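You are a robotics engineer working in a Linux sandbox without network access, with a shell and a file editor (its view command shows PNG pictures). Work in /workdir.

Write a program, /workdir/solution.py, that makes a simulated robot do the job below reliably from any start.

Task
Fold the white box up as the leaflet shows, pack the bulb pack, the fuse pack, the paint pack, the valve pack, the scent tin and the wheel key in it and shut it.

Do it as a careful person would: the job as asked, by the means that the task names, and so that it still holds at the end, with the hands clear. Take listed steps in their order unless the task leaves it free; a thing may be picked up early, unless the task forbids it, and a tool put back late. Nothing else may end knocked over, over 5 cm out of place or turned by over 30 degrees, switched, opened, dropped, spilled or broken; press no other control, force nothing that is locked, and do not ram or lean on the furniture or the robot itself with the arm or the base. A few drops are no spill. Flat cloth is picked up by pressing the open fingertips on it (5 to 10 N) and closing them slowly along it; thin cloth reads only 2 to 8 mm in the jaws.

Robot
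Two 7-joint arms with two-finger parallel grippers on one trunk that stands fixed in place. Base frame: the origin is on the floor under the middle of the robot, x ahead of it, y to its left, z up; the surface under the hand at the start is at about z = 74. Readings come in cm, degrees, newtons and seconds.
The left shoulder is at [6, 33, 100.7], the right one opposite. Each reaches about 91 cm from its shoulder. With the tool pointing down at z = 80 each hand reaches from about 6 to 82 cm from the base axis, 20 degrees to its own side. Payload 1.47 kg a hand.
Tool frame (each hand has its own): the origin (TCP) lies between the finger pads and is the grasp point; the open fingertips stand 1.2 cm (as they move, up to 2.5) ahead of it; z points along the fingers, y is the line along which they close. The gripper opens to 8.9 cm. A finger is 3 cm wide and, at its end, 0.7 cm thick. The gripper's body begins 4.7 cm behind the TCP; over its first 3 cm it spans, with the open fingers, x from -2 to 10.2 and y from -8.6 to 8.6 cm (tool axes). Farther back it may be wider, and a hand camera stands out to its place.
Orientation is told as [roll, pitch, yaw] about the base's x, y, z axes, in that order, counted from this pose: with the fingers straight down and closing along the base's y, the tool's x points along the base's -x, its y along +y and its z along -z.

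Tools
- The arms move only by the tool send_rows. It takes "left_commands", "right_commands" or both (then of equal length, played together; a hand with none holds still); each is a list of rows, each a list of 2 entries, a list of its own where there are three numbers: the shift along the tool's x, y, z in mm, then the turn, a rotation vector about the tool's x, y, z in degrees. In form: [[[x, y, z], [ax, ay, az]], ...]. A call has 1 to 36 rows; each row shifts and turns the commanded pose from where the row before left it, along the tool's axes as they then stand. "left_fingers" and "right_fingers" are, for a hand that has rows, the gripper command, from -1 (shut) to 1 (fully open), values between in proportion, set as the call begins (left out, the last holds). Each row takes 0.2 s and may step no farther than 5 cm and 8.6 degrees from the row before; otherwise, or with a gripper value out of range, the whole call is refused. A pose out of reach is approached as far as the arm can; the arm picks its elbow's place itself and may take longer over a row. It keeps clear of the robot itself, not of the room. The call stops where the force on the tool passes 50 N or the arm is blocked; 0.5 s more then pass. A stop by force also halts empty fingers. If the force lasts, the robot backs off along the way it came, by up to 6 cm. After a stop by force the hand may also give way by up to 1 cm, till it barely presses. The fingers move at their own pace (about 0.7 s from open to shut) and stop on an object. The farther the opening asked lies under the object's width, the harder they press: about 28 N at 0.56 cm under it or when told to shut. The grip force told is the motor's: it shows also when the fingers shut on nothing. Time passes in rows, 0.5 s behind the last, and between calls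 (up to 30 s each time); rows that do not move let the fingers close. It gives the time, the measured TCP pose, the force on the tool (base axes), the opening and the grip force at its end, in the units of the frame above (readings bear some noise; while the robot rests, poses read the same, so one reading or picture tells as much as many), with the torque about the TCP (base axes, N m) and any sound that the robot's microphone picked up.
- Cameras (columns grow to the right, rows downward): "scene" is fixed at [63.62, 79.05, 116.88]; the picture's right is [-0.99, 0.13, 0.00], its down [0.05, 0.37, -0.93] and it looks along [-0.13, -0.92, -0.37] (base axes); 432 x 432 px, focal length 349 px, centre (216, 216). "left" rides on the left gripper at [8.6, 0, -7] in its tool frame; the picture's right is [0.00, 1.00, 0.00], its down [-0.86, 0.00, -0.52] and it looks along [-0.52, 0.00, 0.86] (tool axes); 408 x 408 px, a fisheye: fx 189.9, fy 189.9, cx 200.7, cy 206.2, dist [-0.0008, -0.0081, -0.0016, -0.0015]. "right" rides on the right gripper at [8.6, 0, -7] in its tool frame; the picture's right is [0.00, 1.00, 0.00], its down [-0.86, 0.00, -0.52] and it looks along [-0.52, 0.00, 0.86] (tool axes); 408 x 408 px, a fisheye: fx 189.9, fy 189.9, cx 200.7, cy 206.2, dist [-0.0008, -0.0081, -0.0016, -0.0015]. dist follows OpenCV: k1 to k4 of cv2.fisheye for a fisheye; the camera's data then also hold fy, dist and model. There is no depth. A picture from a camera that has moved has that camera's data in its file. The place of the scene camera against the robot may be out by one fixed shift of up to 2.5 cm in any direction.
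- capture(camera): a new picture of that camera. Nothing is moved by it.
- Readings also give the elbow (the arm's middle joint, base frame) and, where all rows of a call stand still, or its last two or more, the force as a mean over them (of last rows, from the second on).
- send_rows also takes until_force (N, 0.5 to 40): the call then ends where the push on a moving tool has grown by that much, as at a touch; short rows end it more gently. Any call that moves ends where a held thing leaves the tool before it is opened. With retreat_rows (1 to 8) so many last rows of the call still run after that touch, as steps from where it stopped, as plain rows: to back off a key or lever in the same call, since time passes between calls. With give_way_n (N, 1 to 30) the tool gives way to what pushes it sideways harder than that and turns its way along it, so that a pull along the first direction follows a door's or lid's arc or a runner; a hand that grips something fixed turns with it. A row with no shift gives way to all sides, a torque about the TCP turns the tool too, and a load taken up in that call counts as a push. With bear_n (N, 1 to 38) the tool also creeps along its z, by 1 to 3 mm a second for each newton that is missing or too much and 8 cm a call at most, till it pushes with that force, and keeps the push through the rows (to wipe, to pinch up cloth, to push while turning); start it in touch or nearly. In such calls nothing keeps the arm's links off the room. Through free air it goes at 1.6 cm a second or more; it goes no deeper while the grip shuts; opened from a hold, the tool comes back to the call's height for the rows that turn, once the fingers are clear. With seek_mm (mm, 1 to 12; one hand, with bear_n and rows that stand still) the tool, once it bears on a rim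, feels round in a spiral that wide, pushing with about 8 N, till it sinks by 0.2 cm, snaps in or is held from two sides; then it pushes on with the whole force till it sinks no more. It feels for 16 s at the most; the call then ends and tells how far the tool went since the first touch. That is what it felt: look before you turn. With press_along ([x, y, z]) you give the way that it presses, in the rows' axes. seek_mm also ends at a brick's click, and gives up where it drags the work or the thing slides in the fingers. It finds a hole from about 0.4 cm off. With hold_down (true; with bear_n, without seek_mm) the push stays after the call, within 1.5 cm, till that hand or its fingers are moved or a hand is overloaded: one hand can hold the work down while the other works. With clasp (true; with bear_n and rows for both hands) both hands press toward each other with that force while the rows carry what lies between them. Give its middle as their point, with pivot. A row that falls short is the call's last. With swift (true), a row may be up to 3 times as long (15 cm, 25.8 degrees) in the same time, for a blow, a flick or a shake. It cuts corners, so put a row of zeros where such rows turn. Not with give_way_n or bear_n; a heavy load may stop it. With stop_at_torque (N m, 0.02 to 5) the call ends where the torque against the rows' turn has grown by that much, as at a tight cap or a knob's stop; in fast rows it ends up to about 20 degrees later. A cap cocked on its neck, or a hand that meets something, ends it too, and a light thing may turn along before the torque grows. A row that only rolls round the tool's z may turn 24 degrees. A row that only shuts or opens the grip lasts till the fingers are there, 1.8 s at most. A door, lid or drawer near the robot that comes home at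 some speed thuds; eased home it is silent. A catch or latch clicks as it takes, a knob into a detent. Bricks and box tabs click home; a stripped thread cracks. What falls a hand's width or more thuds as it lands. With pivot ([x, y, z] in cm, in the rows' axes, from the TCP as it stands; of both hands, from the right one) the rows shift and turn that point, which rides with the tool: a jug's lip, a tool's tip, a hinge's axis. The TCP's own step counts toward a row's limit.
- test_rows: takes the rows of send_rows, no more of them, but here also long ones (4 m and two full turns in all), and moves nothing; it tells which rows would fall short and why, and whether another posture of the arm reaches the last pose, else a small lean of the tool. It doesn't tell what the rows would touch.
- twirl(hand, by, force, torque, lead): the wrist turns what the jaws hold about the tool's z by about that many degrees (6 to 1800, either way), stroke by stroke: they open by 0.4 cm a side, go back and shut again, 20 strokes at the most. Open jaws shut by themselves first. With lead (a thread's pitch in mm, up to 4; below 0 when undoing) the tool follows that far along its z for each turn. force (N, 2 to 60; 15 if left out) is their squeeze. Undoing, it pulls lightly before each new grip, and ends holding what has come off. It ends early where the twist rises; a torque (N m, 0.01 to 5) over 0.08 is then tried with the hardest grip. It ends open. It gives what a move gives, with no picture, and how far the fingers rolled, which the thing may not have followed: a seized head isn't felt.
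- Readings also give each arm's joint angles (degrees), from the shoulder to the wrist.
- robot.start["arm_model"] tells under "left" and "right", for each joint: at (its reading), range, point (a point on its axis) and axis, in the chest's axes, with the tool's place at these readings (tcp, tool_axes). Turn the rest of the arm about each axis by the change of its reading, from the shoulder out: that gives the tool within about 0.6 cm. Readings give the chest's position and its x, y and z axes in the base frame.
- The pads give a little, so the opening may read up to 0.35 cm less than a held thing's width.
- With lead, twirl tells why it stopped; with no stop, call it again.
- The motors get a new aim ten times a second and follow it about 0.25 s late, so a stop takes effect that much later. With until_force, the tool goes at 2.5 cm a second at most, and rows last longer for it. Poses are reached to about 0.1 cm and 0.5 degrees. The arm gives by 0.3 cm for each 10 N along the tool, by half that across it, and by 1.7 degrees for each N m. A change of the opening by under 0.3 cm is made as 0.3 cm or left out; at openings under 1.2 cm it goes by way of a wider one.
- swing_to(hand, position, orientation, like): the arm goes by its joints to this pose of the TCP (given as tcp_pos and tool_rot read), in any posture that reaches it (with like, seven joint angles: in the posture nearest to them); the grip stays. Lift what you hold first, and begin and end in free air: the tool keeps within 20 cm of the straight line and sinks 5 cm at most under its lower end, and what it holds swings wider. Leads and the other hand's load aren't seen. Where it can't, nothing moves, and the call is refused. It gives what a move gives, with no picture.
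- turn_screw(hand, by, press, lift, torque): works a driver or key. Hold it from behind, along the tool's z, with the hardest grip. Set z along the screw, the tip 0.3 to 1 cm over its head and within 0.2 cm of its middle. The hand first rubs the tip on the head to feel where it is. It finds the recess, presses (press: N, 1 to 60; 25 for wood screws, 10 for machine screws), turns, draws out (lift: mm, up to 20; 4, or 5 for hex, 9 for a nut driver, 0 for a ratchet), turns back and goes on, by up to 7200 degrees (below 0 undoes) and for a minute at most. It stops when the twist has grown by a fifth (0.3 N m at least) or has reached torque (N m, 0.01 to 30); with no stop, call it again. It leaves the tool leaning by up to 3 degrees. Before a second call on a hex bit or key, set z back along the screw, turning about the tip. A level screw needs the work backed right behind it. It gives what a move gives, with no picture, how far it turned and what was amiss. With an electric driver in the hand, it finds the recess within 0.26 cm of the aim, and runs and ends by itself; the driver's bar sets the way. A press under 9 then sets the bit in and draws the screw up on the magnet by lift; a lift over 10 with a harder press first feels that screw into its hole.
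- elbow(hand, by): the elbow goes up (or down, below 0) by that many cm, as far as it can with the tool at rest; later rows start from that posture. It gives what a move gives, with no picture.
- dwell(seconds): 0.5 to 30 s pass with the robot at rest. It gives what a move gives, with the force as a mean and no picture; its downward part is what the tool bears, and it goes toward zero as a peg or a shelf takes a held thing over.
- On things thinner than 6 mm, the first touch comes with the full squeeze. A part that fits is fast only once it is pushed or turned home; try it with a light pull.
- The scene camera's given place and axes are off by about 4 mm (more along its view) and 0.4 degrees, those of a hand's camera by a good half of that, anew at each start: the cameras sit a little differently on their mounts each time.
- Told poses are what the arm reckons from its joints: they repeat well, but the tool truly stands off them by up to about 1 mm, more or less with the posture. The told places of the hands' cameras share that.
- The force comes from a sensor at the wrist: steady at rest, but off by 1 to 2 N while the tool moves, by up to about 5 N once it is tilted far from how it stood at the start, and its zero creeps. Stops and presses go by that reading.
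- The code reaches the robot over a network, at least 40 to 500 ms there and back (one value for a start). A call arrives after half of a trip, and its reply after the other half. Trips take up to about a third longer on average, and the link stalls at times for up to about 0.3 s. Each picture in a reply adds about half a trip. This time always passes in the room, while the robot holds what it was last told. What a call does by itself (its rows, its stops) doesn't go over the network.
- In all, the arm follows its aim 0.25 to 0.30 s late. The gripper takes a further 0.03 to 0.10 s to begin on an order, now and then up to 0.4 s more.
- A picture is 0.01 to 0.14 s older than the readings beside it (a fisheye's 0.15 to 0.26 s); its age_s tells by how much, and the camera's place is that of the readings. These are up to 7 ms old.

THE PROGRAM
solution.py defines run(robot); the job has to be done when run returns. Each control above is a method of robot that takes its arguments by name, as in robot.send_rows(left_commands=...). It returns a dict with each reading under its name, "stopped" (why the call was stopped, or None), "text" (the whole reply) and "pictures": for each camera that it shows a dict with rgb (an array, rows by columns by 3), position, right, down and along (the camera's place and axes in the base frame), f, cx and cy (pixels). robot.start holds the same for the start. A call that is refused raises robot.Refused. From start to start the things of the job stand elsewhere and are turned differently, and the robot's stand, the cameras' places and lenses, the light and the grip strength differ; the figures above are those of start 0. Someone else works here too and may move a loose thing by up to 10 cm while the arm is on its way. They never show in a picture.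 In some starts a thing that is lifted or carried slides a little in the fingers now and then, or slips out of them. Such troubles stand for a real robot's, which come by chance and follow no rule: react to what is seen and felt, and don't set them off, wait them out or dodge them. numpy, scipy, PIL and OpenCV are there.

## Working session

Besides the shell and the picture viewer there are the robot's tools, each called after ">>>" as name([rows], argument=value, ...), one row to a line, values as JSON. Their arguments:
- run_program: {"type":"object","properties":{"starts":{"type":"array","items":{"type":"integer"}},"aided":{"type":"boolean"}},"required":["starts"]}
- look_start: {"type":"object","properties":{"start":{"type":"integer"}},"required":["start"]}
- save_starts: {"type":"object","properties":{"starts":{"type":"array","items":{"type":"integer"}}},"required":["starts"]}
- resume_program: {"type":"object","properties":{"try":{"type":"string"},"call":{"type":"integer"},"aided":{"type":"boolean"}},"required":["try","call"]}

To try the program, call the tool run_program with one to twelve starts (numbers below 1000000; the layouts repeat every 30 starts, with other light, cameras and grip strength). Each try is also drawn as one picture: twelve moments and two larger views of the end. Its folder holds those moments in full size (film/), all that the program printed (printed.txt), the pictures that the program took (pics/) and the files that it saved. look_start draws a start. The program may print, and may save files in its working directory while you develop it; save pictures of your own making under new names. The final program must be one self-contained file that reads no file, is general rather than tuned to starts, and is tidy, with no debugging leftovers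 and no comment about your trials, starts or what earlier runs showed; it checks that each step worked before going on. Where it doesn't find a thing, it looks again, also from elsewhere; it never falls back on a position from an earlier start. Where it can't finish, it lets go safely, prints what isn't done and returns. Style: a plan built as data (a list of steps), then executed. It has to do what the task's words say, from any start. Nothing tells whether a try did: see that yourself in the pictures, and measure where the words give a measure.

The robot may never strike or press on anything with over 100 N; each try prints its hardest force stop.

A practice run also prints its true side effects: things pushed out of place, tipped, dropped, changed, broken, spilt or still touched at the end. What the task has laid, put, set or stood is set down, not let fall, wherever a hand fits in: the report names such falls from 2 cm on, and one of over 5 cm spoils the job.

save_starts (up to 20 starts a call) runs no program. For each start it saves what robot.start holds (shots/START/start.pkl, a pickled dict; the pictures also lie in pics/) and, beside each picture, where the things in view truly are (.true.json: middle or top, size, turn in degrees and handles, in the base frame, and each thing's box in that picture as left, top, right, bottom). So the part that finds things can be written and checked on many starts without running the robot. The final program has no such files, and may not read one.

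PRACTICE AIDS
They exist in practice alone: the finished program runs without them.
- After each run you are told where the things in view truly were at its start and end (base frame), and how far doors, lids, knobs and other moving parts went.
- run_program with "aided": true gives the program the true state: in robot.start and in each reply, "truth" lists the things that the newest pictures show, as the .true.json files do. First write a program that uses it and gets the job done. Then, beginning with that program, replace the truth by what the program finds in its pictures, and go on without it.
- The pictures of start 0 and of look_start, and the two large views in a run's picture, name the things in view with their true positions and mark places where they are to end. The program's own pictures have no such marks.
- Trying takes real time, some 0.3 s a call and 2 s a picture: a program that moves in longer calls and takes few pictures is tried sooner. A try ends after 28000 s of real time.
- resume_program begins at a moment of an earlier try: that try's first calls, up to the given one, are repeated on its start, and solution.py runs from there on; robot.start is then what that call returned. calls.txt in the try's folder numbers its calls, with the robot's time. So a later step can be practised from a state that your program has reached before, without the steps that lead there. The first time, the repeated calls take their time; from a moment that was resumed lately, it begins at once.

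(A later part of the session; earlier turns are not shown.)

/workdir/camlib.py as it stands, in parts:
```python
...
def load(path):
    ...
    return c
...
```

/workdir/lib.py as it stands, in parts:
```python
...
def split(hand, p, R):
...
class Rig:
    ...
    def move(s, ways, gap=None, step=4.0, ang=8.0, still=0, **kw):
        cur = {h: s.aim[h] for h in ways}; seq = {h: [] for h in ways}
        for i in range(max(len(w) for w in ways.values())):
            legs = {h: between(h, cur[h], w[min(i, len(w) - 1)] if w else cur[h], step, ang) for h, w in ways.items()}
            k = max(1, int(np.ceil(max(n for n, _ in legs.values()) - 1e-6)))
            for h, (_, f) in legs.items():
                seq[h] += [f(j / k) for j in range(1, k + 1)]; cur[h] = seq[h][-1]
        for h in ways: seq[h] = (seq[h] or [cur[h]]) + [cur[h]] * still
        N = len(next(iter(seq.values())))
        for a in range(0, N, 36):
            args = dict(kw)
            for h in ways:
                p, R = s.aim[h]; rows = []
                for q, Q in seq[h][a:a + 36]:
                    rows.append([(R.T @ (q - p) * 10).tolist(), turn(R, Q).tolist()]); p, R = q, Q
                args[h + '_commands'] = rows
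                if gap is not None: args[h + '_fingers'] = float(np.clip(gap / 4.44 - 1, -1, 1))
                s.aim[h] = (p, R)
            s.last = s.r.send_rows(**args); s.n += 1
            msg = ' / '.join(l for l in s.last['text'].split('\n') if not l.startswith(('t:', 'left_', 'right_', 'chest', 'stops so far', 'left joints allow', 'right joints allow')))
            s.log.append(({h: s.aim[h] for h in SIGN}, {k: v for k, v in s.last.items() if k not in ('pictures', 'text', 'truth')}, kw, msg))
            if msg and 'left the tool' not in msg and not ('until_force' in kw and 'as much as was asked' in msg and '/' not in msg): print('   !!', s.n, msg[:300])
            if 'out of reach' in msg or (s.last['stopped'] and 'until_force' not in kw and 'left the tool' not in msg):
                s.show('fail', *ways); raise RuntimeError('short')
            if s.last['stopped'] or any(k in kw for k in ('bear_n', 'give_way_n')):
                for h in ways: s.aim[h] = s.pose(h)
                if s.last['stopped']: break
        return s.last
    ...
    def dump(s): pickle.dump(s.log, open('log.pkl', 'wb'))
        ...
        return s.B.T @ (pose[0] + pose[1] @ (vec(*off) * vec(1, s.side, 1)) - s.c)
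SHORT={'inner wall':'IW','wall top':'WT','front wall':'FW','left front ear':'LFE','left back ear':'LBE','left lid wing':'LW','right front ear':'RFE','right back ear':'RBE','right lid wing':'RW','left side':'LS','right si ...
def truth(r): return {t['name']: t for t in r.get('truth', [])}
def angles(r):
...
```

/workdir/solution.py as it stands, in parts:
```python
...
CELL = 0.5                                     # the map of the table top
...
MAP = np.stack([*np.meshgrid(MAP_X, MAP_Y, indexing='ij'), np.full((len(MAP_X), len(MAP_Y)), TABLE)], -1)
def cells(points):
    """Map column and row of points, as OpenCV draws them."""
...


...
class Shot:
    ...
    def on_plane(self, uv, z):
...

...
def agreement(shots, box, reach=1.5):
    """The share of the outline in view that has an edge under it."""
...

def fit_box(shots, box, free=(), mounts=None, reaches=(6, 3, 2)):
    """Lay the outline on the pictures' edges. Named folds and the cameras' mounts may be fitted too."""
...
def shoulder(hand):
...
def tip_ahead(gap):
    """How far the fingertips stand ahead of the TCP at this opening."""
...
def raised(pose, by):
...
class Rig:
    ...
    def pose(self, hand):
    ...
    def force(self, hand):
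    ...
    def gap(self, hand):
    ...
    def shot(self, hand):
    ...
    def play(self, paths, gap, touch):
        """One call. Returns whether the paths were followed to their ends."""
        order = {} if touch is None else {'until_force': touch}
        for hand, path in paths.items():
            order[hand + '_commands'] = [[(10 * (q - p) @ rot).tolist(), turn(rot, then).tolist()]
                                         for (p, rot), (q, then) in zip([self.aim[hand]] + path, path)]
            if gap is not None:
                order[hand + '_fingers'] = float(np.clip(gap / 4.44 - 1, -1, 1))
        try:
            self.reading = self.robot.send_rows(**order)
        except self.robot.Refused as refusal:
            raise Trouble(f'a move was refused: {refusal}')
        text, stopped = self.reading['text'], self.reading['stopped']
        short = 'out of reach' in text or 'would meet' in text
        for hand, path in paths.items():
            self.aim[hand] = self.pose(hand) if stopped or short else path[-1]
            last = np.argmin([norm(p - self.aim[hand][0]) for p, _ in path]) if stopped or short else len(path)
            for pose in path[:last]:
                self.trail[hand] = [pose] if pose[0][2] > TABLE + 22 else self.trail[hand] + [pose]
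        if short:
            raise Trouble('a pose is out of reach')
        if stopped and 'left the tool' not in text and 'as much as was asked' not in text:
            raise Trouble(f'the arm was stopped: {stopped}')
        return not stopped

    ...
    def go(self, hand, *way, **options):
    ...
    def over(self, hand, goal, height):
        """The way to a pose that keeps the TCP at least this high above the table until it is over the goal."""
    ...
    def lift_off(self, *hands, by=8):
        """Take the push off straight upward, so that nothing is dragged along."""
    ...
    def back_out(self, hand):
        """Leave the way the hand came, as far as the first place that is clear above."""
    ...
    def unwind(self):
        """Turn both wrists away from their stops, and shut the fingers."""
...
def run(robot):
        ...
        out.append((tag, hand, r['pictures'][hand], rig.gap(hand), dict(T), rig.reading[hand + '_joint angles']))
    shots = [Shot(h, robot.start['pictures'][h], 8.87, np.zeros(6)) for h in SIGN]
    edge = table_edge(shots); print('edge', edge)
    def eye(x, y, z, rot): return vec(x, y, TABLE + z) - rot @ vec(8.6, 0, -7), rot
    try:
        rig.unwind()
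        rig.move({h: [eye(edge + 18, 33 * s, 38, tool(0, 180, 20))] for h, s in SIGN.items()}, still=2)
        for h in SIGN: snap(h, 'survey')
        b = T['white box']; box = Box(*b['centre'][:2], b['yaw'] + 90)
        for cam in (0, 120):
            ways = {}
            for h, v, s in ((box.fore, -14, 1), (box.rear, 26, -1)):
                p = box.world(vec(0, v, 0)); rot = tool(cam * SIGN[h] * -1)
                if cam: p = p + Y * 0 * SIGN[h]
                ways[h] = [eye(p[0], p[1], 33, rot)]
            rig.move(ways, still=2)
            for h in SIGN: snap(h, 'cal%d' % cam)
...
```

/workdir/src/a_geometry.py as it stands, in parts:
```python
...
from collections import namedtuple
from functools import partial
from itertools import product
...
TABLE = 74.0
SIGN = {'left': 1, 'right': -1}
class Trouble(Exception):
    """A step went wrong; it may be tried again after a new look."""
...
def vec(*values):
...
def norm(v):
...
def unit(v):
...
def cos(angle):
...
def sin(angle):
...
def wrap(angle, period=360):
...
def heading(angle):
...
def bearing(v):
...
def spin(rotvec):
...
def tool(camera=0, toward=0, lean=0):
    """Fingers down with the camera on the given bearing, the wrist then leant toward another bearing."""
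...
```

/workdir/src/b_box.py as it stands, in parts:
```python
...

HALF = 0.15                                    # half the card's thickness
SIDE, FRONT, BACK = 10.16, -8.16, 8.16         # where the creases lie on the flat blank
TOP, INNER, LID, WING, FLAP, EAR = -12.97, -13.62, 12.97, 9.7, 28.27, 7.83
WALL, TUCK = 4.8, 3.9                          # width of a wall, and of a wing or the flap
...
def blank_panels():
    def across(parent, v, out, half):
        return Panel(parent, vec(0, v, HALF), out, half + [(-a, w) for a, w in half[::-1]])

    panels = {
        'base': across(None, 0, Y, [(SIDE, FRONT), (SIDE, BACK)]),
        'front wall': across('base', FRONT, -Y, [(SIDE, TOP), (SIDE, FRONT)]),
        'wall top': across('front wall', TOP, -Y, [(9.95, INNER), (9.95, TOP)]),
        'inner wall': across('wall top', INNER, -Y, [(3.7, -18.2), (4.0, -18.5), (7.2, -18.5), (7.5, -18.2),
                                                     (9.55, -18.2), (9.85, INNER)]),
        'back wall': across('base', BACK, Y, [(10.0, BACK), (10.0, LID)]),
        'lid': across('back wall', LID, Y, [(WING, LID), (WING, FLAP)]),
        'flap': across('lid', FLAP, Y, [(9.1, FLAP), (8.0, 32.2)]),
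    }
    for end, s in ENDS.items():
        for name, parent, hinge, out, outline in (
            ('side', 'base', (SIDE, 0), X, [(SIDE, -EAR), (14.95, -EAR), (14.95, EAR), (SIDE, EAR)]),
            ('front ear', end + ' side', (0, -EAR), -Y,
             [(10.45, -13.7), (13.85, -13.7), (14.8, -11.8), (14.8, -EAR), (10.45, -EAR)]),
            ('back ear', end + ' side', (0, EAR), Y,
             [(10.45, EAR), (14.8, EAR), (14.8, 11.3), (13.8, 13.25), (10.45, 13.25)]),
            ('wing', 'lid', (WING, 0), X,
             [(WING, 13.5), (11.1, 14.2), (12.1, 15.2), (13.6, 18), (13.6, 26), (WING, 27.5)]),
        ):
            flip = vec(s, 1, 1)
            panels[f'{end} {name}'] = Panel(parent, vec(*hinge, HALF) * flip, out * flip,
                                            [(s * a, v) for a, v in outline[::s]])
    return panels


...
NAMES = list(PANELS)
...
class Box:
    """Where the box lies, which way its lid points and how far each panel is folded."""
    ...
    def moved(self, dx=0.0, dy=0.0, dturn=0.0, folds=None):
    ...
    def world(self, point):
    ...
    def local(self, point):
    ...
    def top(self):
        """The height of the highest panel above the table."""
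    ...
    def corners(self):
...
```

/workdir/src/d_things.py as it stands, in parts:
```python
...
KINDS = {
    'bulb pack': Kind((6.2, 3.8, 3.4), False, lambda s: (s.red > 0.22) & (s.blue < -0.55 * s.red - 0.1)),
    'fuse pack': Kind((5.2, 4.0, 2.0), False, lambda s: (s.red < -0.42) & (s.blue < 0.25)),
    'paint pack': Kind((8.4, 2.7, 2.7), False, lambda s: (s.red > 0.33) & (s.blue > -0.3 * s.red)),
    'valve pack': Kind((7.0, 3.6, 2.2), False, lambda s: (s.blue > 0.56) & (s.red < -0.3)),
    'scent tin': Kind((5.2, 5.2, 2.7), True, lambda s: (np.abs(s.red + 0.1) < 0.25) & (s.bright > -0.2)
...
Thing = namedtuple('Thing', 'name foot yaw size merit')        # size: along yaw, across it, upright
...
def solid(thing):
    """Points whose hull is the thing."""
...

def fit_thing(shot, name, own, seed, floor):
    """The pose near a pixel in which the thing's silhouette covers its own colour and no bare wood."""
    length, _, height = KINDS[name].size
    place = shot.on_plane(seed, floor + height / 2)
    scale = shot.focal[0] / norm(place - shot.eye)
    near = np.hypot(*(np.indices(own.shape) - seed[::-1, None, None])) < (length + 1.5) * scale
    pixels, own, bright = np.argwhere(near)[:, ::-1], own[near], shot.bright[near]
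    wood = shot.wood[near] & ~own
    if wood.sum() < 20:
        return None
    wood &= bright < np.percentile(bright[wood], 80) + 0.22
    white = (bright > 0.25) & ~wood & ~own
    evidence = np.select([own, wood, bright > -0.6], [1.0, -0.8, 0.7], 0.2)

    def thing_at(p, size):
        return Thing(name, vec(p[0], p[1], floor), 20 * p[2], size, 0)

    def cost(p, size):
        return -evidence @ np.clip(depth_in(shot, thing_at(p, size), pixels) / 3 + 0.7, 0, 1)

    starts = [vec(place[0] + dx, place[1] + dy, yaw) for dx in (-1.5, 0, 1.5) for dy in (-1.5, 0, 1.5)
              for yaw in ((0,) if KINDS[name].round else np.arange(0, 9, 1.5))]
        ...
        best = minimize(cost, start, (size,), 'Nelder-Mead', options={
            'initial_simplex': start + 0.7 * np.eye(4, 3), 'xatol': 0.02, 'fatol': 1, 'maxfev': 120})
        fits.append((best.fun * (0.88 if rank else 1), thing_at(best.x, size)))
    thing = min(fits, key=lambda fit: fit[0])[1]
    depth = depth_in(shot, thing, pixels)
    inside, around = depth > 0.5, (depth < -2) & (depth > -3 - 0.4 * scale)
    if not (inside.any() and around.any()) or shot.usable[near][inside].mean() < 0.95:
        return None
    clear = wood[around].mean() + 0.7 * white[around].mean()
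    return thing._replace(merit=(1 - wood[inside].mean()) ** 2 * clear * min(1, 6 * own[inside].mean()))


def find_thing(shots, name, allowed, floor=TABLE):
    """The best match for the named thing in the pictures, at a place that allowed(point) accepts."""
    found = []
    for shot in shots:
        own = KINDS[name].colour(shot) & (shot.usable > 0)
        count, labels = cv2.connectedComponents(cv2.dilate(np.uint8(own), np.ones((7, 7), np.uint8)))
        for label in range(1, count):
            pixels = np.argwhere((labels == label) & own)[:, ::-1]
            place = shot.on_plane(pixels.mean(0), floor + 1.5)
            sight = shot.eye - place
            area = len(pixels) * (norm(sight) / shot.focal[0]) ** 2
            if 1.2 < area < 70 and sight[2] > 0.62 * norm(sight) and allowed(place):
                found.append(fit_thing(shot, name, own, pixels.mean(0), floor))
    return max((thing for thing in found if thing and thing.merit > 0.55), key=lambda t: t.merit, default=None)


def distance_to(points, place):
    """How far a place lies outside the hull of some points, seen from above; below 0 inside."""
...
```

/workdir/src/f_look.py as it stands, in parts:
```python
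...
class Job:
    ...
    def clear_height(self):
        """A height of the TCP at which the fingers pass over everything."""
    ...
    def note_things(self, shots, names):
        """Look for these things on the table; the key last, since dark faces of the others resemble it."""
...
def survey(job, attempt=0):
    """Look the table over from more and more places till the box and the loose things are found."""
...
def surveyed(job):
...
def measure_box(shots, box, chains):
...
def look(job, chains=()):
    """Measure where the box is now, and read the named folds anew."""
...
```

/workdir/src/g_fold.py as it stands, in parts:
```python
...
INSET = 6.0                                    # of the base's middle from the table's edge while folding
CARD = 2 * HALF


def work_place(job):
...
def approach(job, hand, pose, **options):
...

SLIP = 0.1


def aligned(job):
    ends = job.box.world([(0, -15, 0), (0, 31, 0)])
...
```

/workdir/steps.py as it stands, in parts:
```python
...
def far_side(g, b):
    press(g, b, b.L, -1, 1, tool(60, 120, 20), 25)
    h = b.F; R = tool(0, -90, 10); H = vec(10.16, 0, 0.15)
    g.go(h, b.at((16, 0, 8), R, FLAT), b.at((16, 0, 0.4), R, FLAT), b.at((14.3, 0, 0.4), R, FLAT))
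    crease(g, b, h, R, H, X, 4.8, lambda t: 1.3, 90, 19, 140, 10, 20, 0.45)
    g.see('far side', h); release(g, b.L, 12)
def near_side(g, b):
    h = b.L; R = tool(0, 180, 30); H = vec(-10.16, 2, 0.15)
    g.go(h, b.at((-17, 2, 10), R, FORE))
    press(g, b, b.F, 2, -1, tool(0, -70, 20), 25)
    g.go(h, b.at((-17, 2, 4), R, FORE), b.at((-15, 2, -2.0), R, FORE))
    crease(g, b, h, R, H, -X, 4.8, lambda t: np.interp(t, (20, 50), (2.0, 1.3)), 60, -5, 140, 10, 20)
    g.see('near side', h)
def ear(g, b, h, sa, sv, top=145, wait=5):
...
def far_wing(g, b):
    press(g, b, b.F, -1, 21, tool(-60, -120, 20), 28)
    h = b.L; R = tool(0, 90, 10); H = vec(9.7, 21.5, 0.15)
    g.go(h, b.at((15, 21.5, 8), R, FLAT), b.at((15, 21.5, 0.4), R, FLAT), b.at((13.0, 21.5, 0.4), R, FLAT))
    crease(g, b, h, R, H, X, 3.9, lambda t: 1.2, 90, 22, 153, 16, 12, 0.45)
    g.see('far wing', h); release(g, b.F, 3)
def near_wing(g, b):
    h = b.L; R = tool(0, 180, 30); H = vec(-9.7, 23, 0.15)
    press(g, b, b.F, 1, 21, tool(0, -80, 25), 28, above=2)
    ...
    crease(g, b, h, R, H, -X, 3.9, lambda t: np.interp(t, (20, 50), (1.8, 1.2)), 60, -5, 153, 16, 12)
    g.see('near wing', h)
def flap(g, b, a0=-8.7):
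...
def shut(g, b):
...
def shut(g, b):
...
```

```bash
cd /workdir && python - <<'EOF'
p='src/d_things.py'; s=open(p).read()
s=s.replace('''def fit_thing(shot, name, own, seed, floor):
    """The pose near a pixel in which the thing's silhouette covers its own colour and no bare wood."""
    length, _, height = KINDS[name].size
''','''def fit_thing(shot, name, own, seed, boxed):
    """The pose near a pixel in which the thing's silhouette covers its own colour and no bare wood."""
    length, _, height = KINDS[name].size
    floor = TABLE + boxed * CARD
''')
s=s.replace('''    wood = shot.wood[near] & ~own
    if wood.sum() < 20:
        return None
    wood &= bright < np.percentile(bright[wood], 80) + 0.22
    white = (bright > 0.25) & ~wood & ~own
    evidence = np.select([own, wood, bright > -0.6], [1.0, -0.8, 0.7], 0.2)
''','''    wood = shot.wood[near] & ~own & (not boxed)
    if wood.any():
        wood &= bright < np.percentile(bright[wood], 80) + 0.22
    evidence = own - 0.1 if boxed else np.select([own, wood, bright > -0.6], [1.0, -0.8, 0.7], 0.2)
    clear = 1.0 * ~own if boxed else np.select([own, wood, bright > 0.25], [0.0, 1.0, 0.7], 0.0)
''')
s=s.replace('''    clear = wood[around].mean() + 0.7 * white[around].mean()
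    return thing._replace(merit=(1 - wood[inside].mean()) ** 2 * clear * min(1, 6 * own[inside].mean()))
''','''    return thing._replace(merit=(1 - wood[inside].mean()) ** 2 * clear[around].mean() * min(1, 6 * own[inside].mean()))
''')
s=s.replace("def find_thing(shots, name, allowed, floor=TABLE):","def find_thing(shots, name, allowed, boxed=False):")
s=s.replace("place = shot.on_plane(pixels.mean(0), floor + 1.5)","place = shot.on_plane(pixels.mean(0), TABLE + 2)")
s=s.replace("fit_thing(shot, name, own, pixels.mean(0), floor))","fit_thing(shot, name, own, pixels.mean(0), boxed))")
open(p,'w').write(s)
p='src/b_box.py'; s=open(p).read()
s=s.replace("HALF = 0.15                                    # half the card's thickness\n","CARD, HALF = 0.3, 0.15                         # the card's thickness, and half of it\n")
open(p,'w').write(s)
p='src/g_fold.py'; s=open(p).read()
s=s.replace("CARD = 2 * HALF\n","SLIP = 0.1                                     # share of a slide that the fingertips lose on the card\n").replace("SLIP = 0.1\n\n\n","")
open(p,'w').write(s)
EOF
cat > src/h_pack.py <<'EOF'


# ---------------------------------------------------------------- carrying the things

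CARRY, OVER_WALL = 4.3, 6.8                    # heights of a carried thing's underside
# Each thing's place in the box (a, v), and how its length is turned from v. The jaws close along a.
PLACES = {'bulb pack': (5.5, -2.7, 0), 'fuse pack': (-1.2, 4.2, 90), 'paint pack': (-6.65, -1.6, 0),
          'valve pack': (-1.0, -2.3, 0), 'scent tin': (5.4, 3.7, 0), 'wheel key': (-6.65, 4.9, 0)}
Grip = namedtuple('Grip', 'hand camera lean spot width opening cost')      # spot: the thing's foot, in tool axes


def slack(hand, pose):
    """How much farther the arm could stretch."""
    point, along = pose[0], pose[1][:, 2]
    back = shoulder(hand) - point + 24.7 * along
    return 64.9 - norm(back - 7.6 * unit(back - (back @ along) * along))


def within_reach(hand, pose):
    """The pose, leant toward the shoulder as far as it takes to reach it."""
    axis = heading(bearing(shoulder(hand) - pose[0]) + 90)
    poses = [(pose[0], spin(axis * lean) @ pose[1]) for lean in range(0, 40, 3)]
    return next((leant for leant in poses if slack(hand, leant) > 1.5), poses[-1])


def holding(grip, foot, camera=None):
    """The hand's pose when the gripped thing stands on this point."""
    camera = grip.camera if camera is None else camera
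    rot = tool(camera, camera + 180, grip.lean)
    return foot - rot @ grip.spot, rot


def best_grip(job, thing, turns):
    """The most upright grip that the arm reaches and the neighbours leave room for, or None."""
    hand = 'left' if thing.foot[1] > 0 else 'right'
    out = bearing(thing.foot - shoulder(hand))
    others = [solid(other) for other in job.things.values() if other.name != thing.name]
    others += [corners for corners in job.box.corners() if corners[:, 2].max() > TABLE + 1]
    grips = []
    for angle, lean in product(range(0, 180, 15) if KINDS[thing.name].round else turns, range(0, 46, 5)):
        camera, width = out + wrap(thing.yaw + angle - out, 180), thing.size[0 if angle == 90 else 1]
        rot = tool(camera, camera + 180, lean)
        pads = Z * (np.clip(thing.size[2] - 1.5, 0.6, 1.2) + 1.48 * sin(lean) + 0.8 * cos(lean))
        spot, opening = vec(0, 0, tip_ahead(width) - 0.8) - pads @ rot, min(width + 2.4, 8.88)
        fingers = [thing.foot + heading(camera) * x + heading(camera + 90) * y * (opening / 2 + 1.2)
                   for x in (-1.5, 0, 1.5) for y in (-1, 1)]
        room = min([distance_to(other, finger) for other in others for finger in fingers] + [1.5])
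        grip = Grip(hand, camera, lean, spot, width, opening, lean + 20 * (1.5 - room) + abs(camera - out) / 15)
        if width < 7.5 and slack(hand, holding(grip, thing.foot)) > 1.5:
            grips.append(grip)
    return min(grips, key=lambda grip: grip.cost, default=None)


def pick_up(job, name, turns):
    """Look at a thing from close by, grip it and lift it a little."""
    rig = job.rig
    for aside in (0, 5, -5, 0):
        thing = job.things[name]
        grip = best_grip(job, thing, turns)
        if grip is None:
            raise Trouble(f'the {name} is out of reach')
        idle = next(hand for hand in SIGN if hand != grip.hand)
        view = holding(grip, thing.foot + Z * 10 - heading(grip.camera) * 3 + heading(grip.camera + 90) * aside)
        rig.go(idle, *rig.over(idle, (vec(42, 42 * SIGN[idle], TABLE + 27), tool()), job.clear_height()))
        approach(job, grip.hand, within_reach(grip.hand, view), gap=grip.opening, still=2)
        seen = job.note_things([rig.shot(grip.hand)], [name]).get(name)
        if seen and norm(seen.foot - thing.foot) < 2.5 and seen.size == thing.size:
            break
    else:
        del job.things[name]
        raise Trouble(f'the {name} is not where it was')
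    hand, grip = grip.hand, best_grip(job, seen, turns)
    if grip is None or grip.hand != hand:
        raise Trouble(f'the {name} needs another grip')
    rig.go(hand, holding(grip, seen.foot + Z * (seen.size[2] + 1)), gap=grip.opening)
    if not rig.go(hand, holding(grip, seen.foot), touch=4):
        raise Trouble(f'the fingers met something at the {name}')
    rig.go(hand, gap=grip.width - 0.45, still=5)
    if rig.reading[hand + '_grip_force'] < 3 or rig.gap(hand) > grip.width + 0.9:
        rig.go(hand, gap=grip.opening, still=3)
        raise Trouble(f'the {name} is not in the grip')
    job.held = hand
    carry(job, holding(grip, job.things.pop(name).foot + Z * CARRY))
    return grip, seen


def carry(job, *way):
    hand = job.held
    if not job.rig.go(hand, *(within_reach(hand, pose) for pose in way), step=3) \
            or job.rig.reading[hand + '_grip_force'] < 1.5:
        job.held = None
        raise Trouble('a thing slipped out of the fingers')


def let_go(job):
    rig, hand = job.rig, job.held
    rig.go(hand, gap=rig.gap(hand) + 1.0, still=3)
    job.held = None
    rig.lift_off(hand, by=9)


def set_down(job, pose):
    """Lower the held thing till it stands, and let go of it."""
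    rig, hand = job.rig, job.held
    if rig.go(hand, raised(pose, 1.2), touch=3):
        rig.go(hand, raised(pose, -0.6), step=0.25, touch=2.5)
    if rig.pose(hand)[0][2] - pose[0][2] > 1.5 and rig.reading[hand + '_grip_force'] > 1.5:
        raise Trouble('the place for a thing is not free')
    let_go(job)


def work_zone(job):
    """Outlines of the room that the blank sweeps on its way to the edge, and that the folding takes."""
    box, goal = job.box, work_place(job)
    shift, swivel = goal.centre - box.centre, wrap(goal.lid - box.lid)
    swept = [corners for t in (0, 0.5, 1) for corners in box.moved(*shift[:2] * t, swivel * t).corners()]
    return [np.vstack(swept), goal.world([(a, v, 0) for a in (-15, 18) for v in (-27, 41)])]


def in_the_way(job):
    zone = work_zone(job)
    return [name for name, thing in job.things.items()
            if min(distance_to(outline, point) for outline in zone for point in solid(thing)) < 1.2]


def free_place(job, thing, hand):
    """A bare place in easy reach, near the thing and clear of the work and of the other things."""
    def room(free):
        return cv2.distanceTransform(np.uint8(free), cv2.DIST_L2, 5) * CELL - np.hypot(*thing.size[:2]) / 2

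    def outside(outlines):
        free = np.ones(MAP.shape[:2], np.uint8)
        for points in outlines:
            cv2.fillPoly(free, [cv2.convexHull(np.int32(np.round(cells(points))))], 0)
        return free

    stretch = np.linalg.norm((MAP - shoulder(hand))[..., :2], axis=-1)
    margin = np.min([room(job.bare | (outside([solid(thing)]) == 0)) - 2, room(outside(work_zone(job))) - 2.5,
                     room(outside(map(solid, job.things.values()))) - 4, 66 - stretch, stretch - 25,
                     MAP[..., 1] * SIGN[hand] - 12, np.zeros_like(stretch)], 0)
    return MAP.reshape(-1, 3)[np.argmax(20 * margin - np.linalg.norm(MAP - thing.foot, axis=-1))]


def move_aside(job, name):
    grip, thing = pick_up(job, name, (0, 90))
    foot = free_place(job, thing, grip.hand)
    camera = bearing(foot - shoulder(grip.hand))
    outline = np.vstack(job.box.corners())
    crosses = any(distance_to(outline, point) < 5 for point in np.linspace(thing.foot, foot, 12))
    height = Z * max(CARRY, crosses * (job.box.top() + 1.5))
    carry(job, holding(grip, thing.foot + height), holding(grip, foot + height, camera))
    set_down(job, holding(grip, foot, camera))
    job.things[name] = thing._replace(foot=foot, yaw=thing.yaw + camera - grip.camera)


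def make_room(job, attempt):
    for name in in_the_way(job):
        move_aside(job, name)


def room_made(job):
    return surveyed(job) and not in_the_way(job)


def pack(job, attempt, name):
    """Carry a thing low to the box, round the raised lid if need be, and set it in its place."""
    a, v, angle = PLACES[name]
    grip = best_grip(job, job.things[name], (angle,))
    if grip is None or grip.lean > 0 or grip.cost > 32:
        move_aside(job, name)
    grip, thing = pick_up(job, name, (angle,))
    box = job.box
    origin, camera = box.local(thing.foot), box.lid + 180
    if origin[1] > -15:
        way = [((17, origin[1].clip(3, 33), CARRY), 0), ((17, 3, CARRY), 0), ((17, 3, OVER_WALL), camera)]
    else:
        way = [((origin[0].clip(-5, 12), -15, height), camera) for height in (CARRY, OVER_WALL)]
    carry(job, *(holding(grip, box.world(point), turned) for point, turned in way + [((a, v, OVER_WALL), camera)]))
    set_down(job, holding(grip, box.world((a, v, CARD)), camera))


def take_stock(job, chains=()):
    """Measure the box, and see which things lie in it and where the others are."""
    shots = look(job, chains)
    box = job.box

    def inside(point, name):
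        free = name != 'wheel key' or all(distance_to(solid(t), point) > 0.5 for t in job.packed.values())
        return free and np.all(np.abs(box.local(point)[:2]) < (SIDE, BACK))

    job.packed = {}
    for name in KINDS:
        if name not in job.things:
            thing = find_thing(shots[:1], name, partial(inside, name=name), boxed=True)
            if thing:
                job.packed[name] = thing
    if not surveyed(job):
        survey(job)
EOF
cat > src/i_plan.py <<'EOF'


# ---------------------------------------------------------------- the plan

Step = namedtuple('Step', 'what act observe done')
TRIES = 4


def folding(what, act, folds, **settings):
    """A step that is done when the cameras see each named fold between its two angles."""
    chains = [{'wall top': ('front wall', 'wall top'), 'front wall': ('front wall', 'wall top'),
               'lid': ('back wall', 'lid')}.get(name, (name,)) for name in folds]
    return Step(what, partial(act, **settings), partial(look, chains=list(dict.fromkeys(chains))),
                lambda job: all(low <= job.box.folds[name] <= high for name, (low, high) in folds.items()))


def packing(name):
    return Step(f'pack the {name}', partial(pack, name=name), take_stock, lambda job: name in job.packed)


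def restock(job):
    if not surveyed(job):
        survey(job)


def look_at_front(job):
    """The double wall is taken as rolled if that fits the pictures better than any loose fold."""
    shots = look(job)
    rolled = fit_box(shots, job.box.moved(folds=ROLLED), reaches=(4, 2, 2))
    loose = measure_box(shots, job.box.moved(folds={'inner wall': 0}), [('front wall', 'wall top')])
    job.box = max(rolled, loose, key=lambda box: agreement(shots, box))


ROLLED = dict.fromkeys(('front wall', 'wall top', 'inner wall', 'far side', 'near side', 'far front ear',
                        'near front ear'), 90.0)
ALIGN = Step("lay the blank along the table's edge", align, look, aligned)
PLAN = [
    Step('find the box and the things', survey, lambda job: None, surveyed),
    Step('make room for the folding', make_room, restock, room_made),
    ALIGN,
    Step('true up the cameras', calibrate, lambda job: None, lambda job: 'calibrated' in job.marks),
    folding('start the far side', start_far_panel, {'far side': (14, 110)},
            clamp='fore', lifter='rear', v=(-1, 3), hinge=SIDE, width=WALL, reach=14.95, top=47),
    folding('fold the far side up', fold_far_panel, {'far side': (70, 110)}, name='far side', holder='rear',
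            pin=(-1, 1, tool(60, 120, 20), 25), v=0, width=WALL, top=140, limit=10, seconds=20),
    ALIGN,
    folding('fold the near side up', fold_near_panel, {'near side': (70, 110)}, name='near side',
            pin=(2, -1, tool(0, -70, 20), 25), v=2, width=WALL, top=140, limit=10, seconds=20),
    folding('turn the back ears in', fold_ears, {'far back ear': (70, 120), 'near back ear': (70, 120)},
            which='back', least=70, top=145, seconds=5),
    folding('turn the front ears in', fold_ears, {'far front ear': (62, 120), 'near front ear': (62, 120)},
            which='front', least=62, top=140, seconds=2),
    ALIGN,
    folding('crease the top of the front wall', crease_wall_top, {'wall top': (42, 110)}),
    ALIGN,
    folding('raise the front wall', raise_front_wall, {'front wall': (35, 95)}),
    Step('roll the front wall over the ears', roll_front_wall, look_at_front,
         lambda job: job.box.folds['inner wall'] > 80),
    Step('lock the front wall', lock_front_wall, look, lambda job: 'pressed' in job.marks),
    ALIGN,
    folding('start the far wing', start_far_panel, {'far wing': (15, 120)},
            clamp='rear', lifter='fore', v=(22, 20), hinge=WING, width=TUCK, reach=13.6, top=54),
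    folding('fold the far wing in', fold_far_panel, {'far wing': (84, 120)}, name='far wing', holder='fore',
            pin=(-1, 21, tool(-60, -120, 20), 28), v=21.5, width=TUCK, top=153, limit=16, seconds=12),
    ALIGN,
    folding('fold the near wing in', fold_near_panel, {'near wing': (84, 120)}, name='near wing',
            pin=(1, 21, tool(0, -80, 25), 28), v=23, width=TUCK, top=153, limit=16, seconds=12),
    ALIGN,
    folding('fold the flap in', fold_flap, {'flap': (40, 120)}),
    ALIGN,
    folding('start the back wall', start_back_wall, {'back wall': (14, 100)}),
    folding('raise the back wall', raise_back_wall, {'back wall': (34, 100)}),
    Step('pull the box onto the table', pull_onto_table, look, on_the_table),
    *map(packing, KINDS),
    folding('shut the lid', shut_lid, {'lid': (84, 100)}),
]


def recover(job):
    """After a mishap: set down what is held and bring both hands clear."""
    rig = job.rig
    if job.held:
        rig.go(job.held, raised(rig.aim[job.held], TABLE + 1.5 - rig.aim[job.held][0][2]), touch=3)
        let_go(job)
    for hand in sorted(SIGN, key=lambda hand: rig.force(hand)[2]):
        rig.back_out(hand)


def carry_out(job, step):
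    """Do a step till it is seen to be done. Returns whether it is."""
    for attempt in range(TRIES):
        if step.done(job):
            return True
        for stage in (partial(step.act, job, attempt), partial(step.observe, job)):
            try:
                stage()
            except Trouble as trouble:
                print(f'While trying to {step.what}: {trouble}.')
                with suppress(Trouble):
                    recover(job)
    return step.done(job)


def run(robot):
    job = Job(robot)
    with suppress(Trouble):
        job.rig.unwind()
    for number, step in enumerate(PLAN):
        if not carry_out(job, step):
            print('Not done:', '; '.join(dict.fromkeys(later.what for later in PLAN[number:])) + '.')
            return
    print('The box is folded, packed and shut.')
EOF
sed -i 's/^from functools import partial/from contextlib import suppress\nfrom functools import partial/' src/a_geometry.py
cat > dev_tail.py <<'EOF'


# ======================= DEV =======================
import pickle, base64, time as _time
np.set_printoptions(precision=2, suppress=True, linewidth=200)
SH = {'base': 'B', 'front wall': 'FW', 'wall top': 'WT', 'inner wall': 'IW', 'back wall': 'BW', 'lid': 'LID', 'flap': 'FL', 'far side': 'fS', 'near side': 'nS', 'far front ear': 'fFE', 'near front ear': 'nFE', 'far back ear': 'fBE', 'near back ear': 'nBE', 'far wing': 'fW', 'near wing': 'nW'}
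class Spy:
    def __init__(s, robot):
        s.r, s.n, s.start, s.Refused = robot, 0, robot.start, robot.Refused
        s.T, s.fresh, s.log, s.t, s.looks = {}, {}, [], 0, []
        s.eat(robot.start)
    def eat(s, r):
        for t in r.get('truth', []): s.T[t['name']] = t; s.fresh[t['name']] = s.n
        s.t = r.get('t', s.t)
    def __getattr__(s, name):
        def call(**kw):
            r = getattr(s.r, name)(**kw); s.n += 1; s.eat(r)
            msg = ' / '.join(l for l in r['text'].split('\n') if not l.startswith(('t:', 'left_', 'right_', 'chest', 'stops so far', 'left joints allow', 'right joints allow', 'picture')))
            if name != 'capture':
                s.log.append(f"{s.n} t={s.t:.0f} " + ' | '.join(f"{h[0]}{'*' if h + '_commands' in kw else ''} p{r[h+'_tcp_pos']} F{r[h+'_contact_force']} g{r[h+'_finger_gap']}/{r[h+'_grip_force']}" for h in SIGN) + ' ' + msg[:250])
                if msg and not ('until_force' in kw and ('as much as was asked' in msg or 'no touch' in msg) and ' / ' not in msg): s.note('  !! %d %s' % (s.n, msg[:200]))
            else: s.log.append(f"{s.n} capture {kw}")
            return r
        return call
    def note(s, text): s.log.append(text); s.notes.append(text)
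    notes = []
def true_folds(spy, box):
    out = {}
    for n in NAMES[1:]:
        k = n.replace('far', 'right' if box.side > 0 else 'left').replace('near', 'left' if box.side > 0 else 'right').replace('wing', 'lid wing').replace('flap', 'lid flap')
        if 'white box ' + k in spy.T and spy.fresh['white box ' + k] >= spy.n - 1: out[n] = spy.T['white box ' + k]['now']
    return out
def report(job, spy):
    b = job.box
    if b is None: return ''
    t = true_folds(spy, b); s = ''
    if 'white box' in spy.T:
        w = spy.T['white box']; s = 'err%s %.1f tilt%s ' % (b.centre[:2] - w['centre'][:2], wrap(b.lid - 90 - w['yaw']), w['tilt'])
    return '(%.1f %.1f %.1f) ' % (b.centre[0] - job.edge, b.centre[1], b.lid) + s + ' '.join(f"{SH[n]}={b.folds[n]:.0f}" + (f"/{t[n]:.0f}" if n in t else '') for n in NAMES[1:] if b.folds[n] > 3 or abs(t.get(n, 0)) > 3)
_look, _play = look, box_views
def box_views(job, camera=0, spread=0):
    shots = _play(job, camera, spread); job.last_shots = shots; return shots
def run(robot):
    spy = Spy(robot); job = Job(spy); first = 0; states = {}; job.last_shots = []
    if RESUME:
        st = pickle.loads(base64.b64decode(RESUME)); first = st['step']
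        job.edge, job.marks, job.rig.mounts, job.bare = st['edge'], st['marks'], st['mounts'], np.unpackbits(st['bare'])[:job.bare.size].reshape(job.bare.shape) > 0
        job.box = Box(*st['box']); job.things = {t[0]: Thing(*t) for t in st['things']}; job.packed = {t[0]: Thing(*t) for t in st['packed']}
    else: job.rig.unwind()
    def wrapped(step, number):
        def act(job, attempt):
            if attempt == 0 and job.box:
                states[number] = dict(step=number, call=spy.n, edge=job.edge, marks=set(job.marks), mounts=dict(job.rig.mounts), bare=np.packbits(job.bare), box=(*job.box.centre[:2], job.box.lid, dict(job.box.folds)), things=[tuple(t) for t in job.things.values()], packed=[tuple(t) for t in job.packed.values()])
            spy.log.append(f'--- {number} {step.what} #{attempt}')
            try: step.act(job, attempt)
            except Trouble as e: spy.note(f'  TROUBLE at {spy.n}: {e}'); raise
        def observe(job):
            before = job.box; job.last_shots = []
            try: step.observe(job)
            except Trouble as e: spy.note(f'  TROUBLE (look) at {spy.n}: {e}'); raise
            finally:
                if job.last_shots and before: spy.looks.append(dict(step=number, call=spy.n, before=(*before.centre[:2], before.lid, dict(before.folds)), after=(*job.box.centre[:2], job.box.lid, dict(job.box.folds)), truth=true_folds(spy, job.box), T=dict(spy.T), mounts=dict(job.rig.mounts), edge=job.edge, hands=[s.hand for s in job.last_shots]))
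                ag = ' ag%.2f ' % agreement(job.last_shots, job.box) if job.last_shots else ' '
                spy.note(f'[{number} c{spy.n} t{spy.t:.0f}] {step.what[:26]}{ag}' + report(job, spy) + ('' if not job.packed else ' in:' + ','.join(n[0] for n in job.packed)))
        return step._replace(act=act, observe=observe)
    result = 'ALL DONE'
    import builtins; out = builtins.print; globals()['print'] = lambda *a: None
    try:
        for number, step in list(enumerate(PLAN))[first:STOP]:
            if not carry_out(job, wrapped(step, number)): result = f'FAILED at {number} {step.what}'; break
    except Exception:
        import traceback; result = traceback.format_exc()
    open('notes.txt', 'w').write('\n'.join(spy.notes + [result]) + '\n'); open('log.txt', 'w').write('\n'.join(spy.log) + '\n')
    pickle.dump(dict(states=states, looks=spy.looks), open('dev.pkl', 'wb'))
    out(result, 't=%.0f' % spy.t, 'troubles', sum('TROUBLE' in n for n in spy.notes))
EOF
cat > build.py <<'EOF'
"""python build.py [final | stop=N | run=DIR step=N]"""
import sys,glob,pickle,base64
A=dict(a.split('=') if '=' in a else (a,1) for a in sys.argv[1:])
s=''.join(open(f).read() for f in sorted(glob.glob('/workdir/src/*.py')))
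if 'final' not in A:
    R=None
    if 'run' in A:
        d=glob.glob('/workdir/runs/'+A['run']+'*')[0]; st=pickle.load(open(d+'/dev.pkl','rb'))['states'][int(A['step'])]
        R=base64.b64encode(pickle.dumps(st)).decode(); print('resume',d.split('/')[-1],'call',st['call'])
    s+=open('/workdir/dev_tail.py').read()+f"\nRESUME={R!r}\nSTOP={A.get('stop')}\n"
    if 'extra' in A: s+=open(A['extra']).read()
open('/workdir/solution.py','w').write(s); exec(s,{'__name__':'x'})
EOF
python build.py && python -c "
import solution
for i,s in enumerate(solution.PLAN): print(i,s.what,end='; ')"
```

```text
0 find the box and the things; 1 make room for the folding; 2 lay the blank along the table's edge; 3 true up the cameras; 4 start the far side; 5 fold the far side up; 6 lay the blank along the table's edge; 7 fold the near side up; 8 turn the back ears in; 9 turn the front ears in; 10 lay the blank along the table's edge; 11 crease the top of the front wall; 12 lay the blank along the table's edge; 13 raise the front wall; 14 roll the front wall over the ears; 15 lock the front wall; 16 lay the blank along the table's edge; 17 start the far wing; 18 fold the far wing in; 19 lay the blank along the table's edge; 20 fold the near wing in; 21 lay the blank along the table's edge; 22 fold the flap in; 23 lay the blank along the table's edge; 24 start the back wall; 25 raise the back wall; 26 pull the box onto the table; 27 pack the bulb pack; 28 pack the fuse pack; 29 pack the paint pack; 30 pack the valve pack; 31 pack the scent tin; 32 pack the wheel key; 33 shut the lid; 
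```

>>> run_program(starts=[28,14,1], aided=true)

```text
start 28: the program ran to its end; ended at 178 s after 96 calls; force stops 1, the hardest at 50 N; side effects: none; picture: runs/046_start28/film.png
truly, at the start (base frame, cm): white box middle [57.4, -12.4, 74.1], turned 5.0 degrees; bulb pack middle [68.1, -48.5, 75.7], turned -125.0 degrees; white box inside top [57.4, -12.2, 74.3], turned 5.0 degrees; fuse pack middle [79.0, -26.8, 75.0], turned -150.0 degrees; paint pack middle [61.0, -44.0, 75.3], turned 77.0 degrees; valve pack middle [66.8, 36.3, 75.1], turned 30.0 degrees; scent tin middle [54.1, 28.3, 75.3], turned -149.0 degrees; wheel key middle [69.3, 25.7, 75.8], turned 4.0 degrees; white box left front ear middle [45.8, -24.2, 74.1], turned to -0.0 degrees (shut 90.0, open 0.0); white box front wall middle [58.3, -23.0, 74.1], turned to -0.0 degrees (shut 90.0, open 0.0); white box left side middle [44.8, -13.5, 74.1], turned to 0.0 degrees (shut 90.0, open 0.0); white box wall top middle [58.5, -25.7, 74.1], turned to -0.0 degrees (shut 90.0, open 0.0); white box inner wall middle [58.8, -28.4, 74.1], turned to -0.0 degrees (shut 90.0, open 0.0); white box left lid wing middle [44.0, 7.4, 74.1], turned to 0.0 degrees (shut 90.0, open 0.0); white box lid flap middle [54.7, 17.7, 74.1], turned to 0.0 degrees (shut 90.0, open 0.0); white box lid middle [55.5, 8.1, 74.1], turned to 0.0 degrees (shut 90.0, open 0.0)
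truly, at the end (base frame, cm): white box middle [49.6, -9.0, 74.2], turned 6.0 degrees; bulb pack middle [68.1, -48.5, 75.7], turned -125.0 degrees; white box inside top [49.6, -8.8, 74.3], turned 6.0 degrees; fuse pack middle [79.0, -26.8, 75.0], turned -150.0 degrees; paint pack middle [61.0, -44.0, 75.3], turned 77.0 degrees; valve pack middle [64.2, 40.3, 75.1], turned 19.0 degrees; scent tin middle [52.9, 38.5, 75.3], turned -139.0 degrees; wheel key middle [69.3, 25.7, 75.8], turned 4.0 degrees; white box left front ear middle [38.3, -21.1, 74.2], turned to 0.0 degrees (shut 90.0, open 0.0); white box left lid wing middle [35.9, 10.5, 74.2], turned to 0.0 degrees (shut 90.0, open 0.0); white box lid flap middle [46.3, 21.0, 74.2], turned to 0.0 degrees (shut 90.0, open 0.0); white box lid middle [47.4, 11.5, 74.1], turned to 0.0 degrees (shut 90.0, open 0.0); white box left side middle [37.1, -10.4, 74.2], turned to 0.0 degrees (shut 90.0, open 0.0); white box front wall middle [50.8, -19.5, 74.2], turned to 0.0 degrees (shut 90.0, open 0.0); white box wall top middle [51.1, -22.3, 74.2], turned to 0.0 degrees (shut 90.0, open 0.0); white box inner wall middle [51.4, -24.9, 74.2], turned to -0.0 degrees (shut 90.0, open 0.0)
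truly, parts that move: white box left front ear turns from 90 (shut) to 0 (open) degrees: -0 at the start, -0 to -0 on the way, 0 at the end; white box front wall turns from 90 (shut) to 0 (open) degrees: -0 at the start, -0 to -0 on the way, 0 at the end; white box left side turns from 90 (shut) to 0 (open) degrees: 0 at the start, 0 to 0 on the way, 0 at the end; white box wall top turns from 90 (shut) to 0 (open) degrees: -0 at the start, -0 to -0 on the way, 0 at the end; white box inner wall turns from 90 (shut) to 0 (open) degrees: -0 at the start, -0 to -0 on the way, -0 at the end; white box left lid wing turns from 90 (shut) to 0 (open) degrees: 0 at the start, 0 to 0 on the way, 0 at the end; white box lid flap turns from 90 (shut) to 0 (open) degrees: 0 at the start, 0 to 0 on the way, 0 at the end; white box lid turns from 90 (shut) to 0 (open) degrees: 0 at the start, 0 to 0 on the way, 0 at the end
FAILED at 2 lay the blank along the table's edge t=178 troubles 2

start 14: the program ran to its end; ended at 147 s after 79 calls; force stops 0; side effects: none; picture: runs/046_start14/film.png
truly, at the start (base frame, cm): white box middle [50.1, 5.3, 74.1], turned 178.0 degrees; bulb pack middle [66.3, -34.0, 75.7], turned -81.0 degrees; white box inside top [50.1, 5.1, 74.3], turned 178.0 degrees; fuse pack middle [52.0, -43.1, 75.0], turned -97.0 degrees; paint pack middle [40.9, -45.3, 75.3], turned 106.0 degrees; valve pack middle [43.5, 29.8, 75.1], turned -173.0 degrees; scent tin middle [57.1, 46.4, 75.3], turned 168.0 degrees; wheel key middle [37.7, 37.2, 75.8], turned -81.0 degrees; white box right lid wing middle [38.0, -15.3, 74.1], turned to 0.0 degrees (shut 90.0, open 0.0); white box lid middle [49.5, -15.4, 74.1], turned to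 0.0 degrees (shut 90.0, open 0.0); white box lid flap middle [49.2, -25.0, 74.1], turned to 0.0 degrees (shut 90.0, open 0.0); white box right front ear middle [37.9, 16.4, 74.1], turned to -0.0 degrees (shut 90.0, open 0.0); white box inner wall middle [50.6, 21.3, 74.1], turned to 0.0 degrees (shut 90.0, open 0.0); white box wall top middle [50.5, 18.6, 74.1], turned to -0.0 degrees (shut 90.0, open 0.0); white box right back ear middle [37.3, -4.9, 74.1], turned to 0.0 degrees (shut 90.0, open 0.0); white box back wall middle [49.8, -5.3, 74.1], turned to -0.0 degrees (shut 90.0, open 0.0)
truly, at the end (base frame, cm): white box middle [39.3, 8.9, 74.2], turned 175.0 degrees; bulb pack middle [66.3, -34.0, 75.7], turned -81.0 degrees; white box inside top [39.3, 8.7, 74.3], turned 175.0 degrees; fuse pack middle [52.0, -43.1, 75.0], turned -97.0 degrees; paint pack middle [40.9, -45.3, 75.3], turned 106.0 degrees; valve pack middle [46.0, 42.6, 75.1], turned -167.0 degrees; scent tin middle [57.1, 46.4, 75.3], turned 168.0 degrees; wheel key middle [35.1, 42.5, 75.8], turned -70.0 degrees; white box right front ear middle [27.8, 20.8, 74.2], turned to 0.0 degrees (shut 90.0, open 0.0); white box right lid wing middle [25.8, -10.9, 74.2], turned to 0.0 degrees (shut 90.0, open 0.0); white box lid flap middle [36.5, -21.2, 74.2], turned to 0.0 degrees (shut 90.0, open 0.0); white box lid middle [37.4, -11.6, 74.1], turned to 0.0 degrees (shut 90.0, open 0.0); white box right side middle [26.8, 10.1, 74.2], turned to 0.0 degrees (shut 90.0, open 0.0); white box front wall middle [40.3, 19.4, 74.1], turned to 0.0 degrees (shut 90.0, open 0.0); white box wall top middle [40.5, 22.2, 74.1], turned to 0.0 degrees (shut 90.0, open 0.0); white box inner wall middle [40.8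, 24.8, 74.2], turned to 0.0 degrees (shut 90.0, open 0.0)
truly, parts that move: white box right lid wing turns from 90 (shut) to 0 (open) degrees: 0 at the start, 0 to 0 on the way, 0 at the end; white box lid turns from 90 (shut) to 0 (open) degrees: 0 at the start, 0 to 0 on the way, 0 at the end; white box lid flap turns from 90 (shut) to 0 (open) degrees: 0 at the start, 0 to 0 on the way, 0 at the end; white box right front ear turns from 90 (shut) to 0 (open) degrees: -0 at the start, -0 to -0 on the way, 0 at the end; white box inner wall turns from 90 (shut) to 0 (open) degrees: 0 at the start, 0 to 0 on the way, 0 at the end; white box wall top turns from 90 (shut) to 0 (open) degrees: -0 at the start, -0 to -0 on the way, 0 at the end; white box right back ear turns from 90 (shut) to 0 (open) degrees: 0 at the start, 0 to 0 on the way, 0 at the end; white box back wall turns from 90 (shut) to 0 (open) degrees: -0 at the start, -0 to -0 on the way, -0 at the end
FAILED at 2 lay the blank along the table's edge t=147 troubles 0

start 1: the program ran to its end; ended at 109 s after 60 calls; force stops 0; side effects: none; picture: runs/046_start1/film.png
truly, at the start (base frame, cm): white box middle [62.6, -14.9, 74.1], turned -6.0 degrees; bulb pack middle [80.9, -36.2, 75.7], turned -39.0 degrees; white box inside top [62.6, -14.8, 74.3], turned -6.0 degrees; fuse pack middle [68.1, -47.3, 75.0], turned 18.0 degrees; paint pack middle [52.2, -49.0, 75.3], turned 111.0 degrees; valve pack middle [57.4, 39.4, 75.1], turned -100.0 degrees; scent tin middle [81.6, 18.1, 75.3], turned -147.0 degrees; wheel key middle [48.2, 5.9, 75.8], turned -166.0 degrees; white box left lid wing middle [53.3, 7.1, 74.1], turned to 0.0 degrees (shut 90.0, open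 0.0); white box lid flap middle [65.8, 15.1, 74.1], turned to 0.0 degrees (shut 90.0, open 0.0); white box lid middle [64.8, 5.6, 74.1], turned to 0.0 degrees (shut 90.0, open 0.0); white box left back ear middle [51.2, -3.2, 74.1], turned to 0.0 degrees (shut 90.0, open 0.0); white box back wall middle [63.7, -4.4, 74.1], turned to -0.0 degrees (shut 90.0, open 0.0); white box left front ear middle [49.0, -24.3, 74.1], turned to -0.0 degrees (shut 90.0, open 0.0); white box right lid wing middle [76.3, 4.7, 74.1], turned to 0.0 degrees (shut 90.0, open 0.0); white box left side middle [50.1, -13.6, 74.1], turned to 0.0 degrees (shut 90.0, open 0.0)
truly, at the end (base frame, cm): white box middle [62.6, -14.9, 74.1], turned -6.0 degrees; bulb pack middle [80.9, -36.2, 75.7], turned -39.0 degrees; white box inside top [62.6, -14.8, 74.3], turned -6.0 degrees; fuse pack middle [68.1, -47.3, 75.0], turned 18.0 degrees; paint pack middle [52.2, -49.0, 75.3], turned 111.0 degrees; valve pack middle [57.4, 39.4, 75.1], turned -100.0 degrees; scent tin middle [81.6, 18.1, 75.3], turned -147.0 degrees; wheel key middle [48.2, 5.9, 75.8], turned -166.0 degrees; white box left back ear middle [51.2, -3.2, 74.1], turned to 0.0 degrees (shut 90.0, open 0.0); white box left side middle [50.1, -13.6, 74.1], turned to 0.0 degrees (shut 90.0, open 0.0); white box left lid wing middle [53.3, 7.1, 74.1], turned to 0.0 degrees (shut 90.0, open 0.0); white box back wall middle [63.7, -4.4, 74.1], turned to -0.0 degrees (shut 90.0, open 0.0); white box lid middle [64.8, 5.6, 74.1], turned to 0.0 degrees (shut 90.0, open 0.0); white box left front ear middle [49.0, -24.3, 74.1], turned to -0.0 degrees (shut 90.0, open 0.0); white box front wall middle [61.5, -25.5, 74.1], turned to -0.0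 degrees (shut 90.0, open 0.0); white box lid flap middle [65.8, 15.1, 74.1], turned to 0.0 degrees (shut 90.0, open 0.0)
truly, parts that move: white box left lid wing turns from 90 (shut) to 0 (open) degrees: 0 at the start, 0 to 0 on the way, 0 at the end; white box lid flap turns from 90 (shut) to 0 (open) degrees: 0 at the start, 0 to 0 on the way, 0 at the end; white box lid turns from 90 (shut) to 0 (open) degrees: 0 at the start, 0 to 0 on the way, 0 at the end; white box left back ear turns from 90 (shut) to 0 (open) degrees: 0 at the start, 0 to 0 on the way, 0 at the end; white box back wall turns from 90 (shut) to 0 (open) degrees: -0 at the start, -0 to -0 on the way, -0 at the end; white box left front ear turns from 90 (shut) to 0 (open) degrees: -0 at the start, -0 to -0 on the way, -0 at the end; white box right lid wing turns from 90 (shut) to 0 (open) degrees: 0 at the start, 0 to 0 on the way, 0 at the end; white box left side turns from 90 (shut) to 0 (open) degrees: 0 at the start, 0 to 0 on the way, 0 at the end
FAILED at 1 make room for the folding t=108 troubles 4
```

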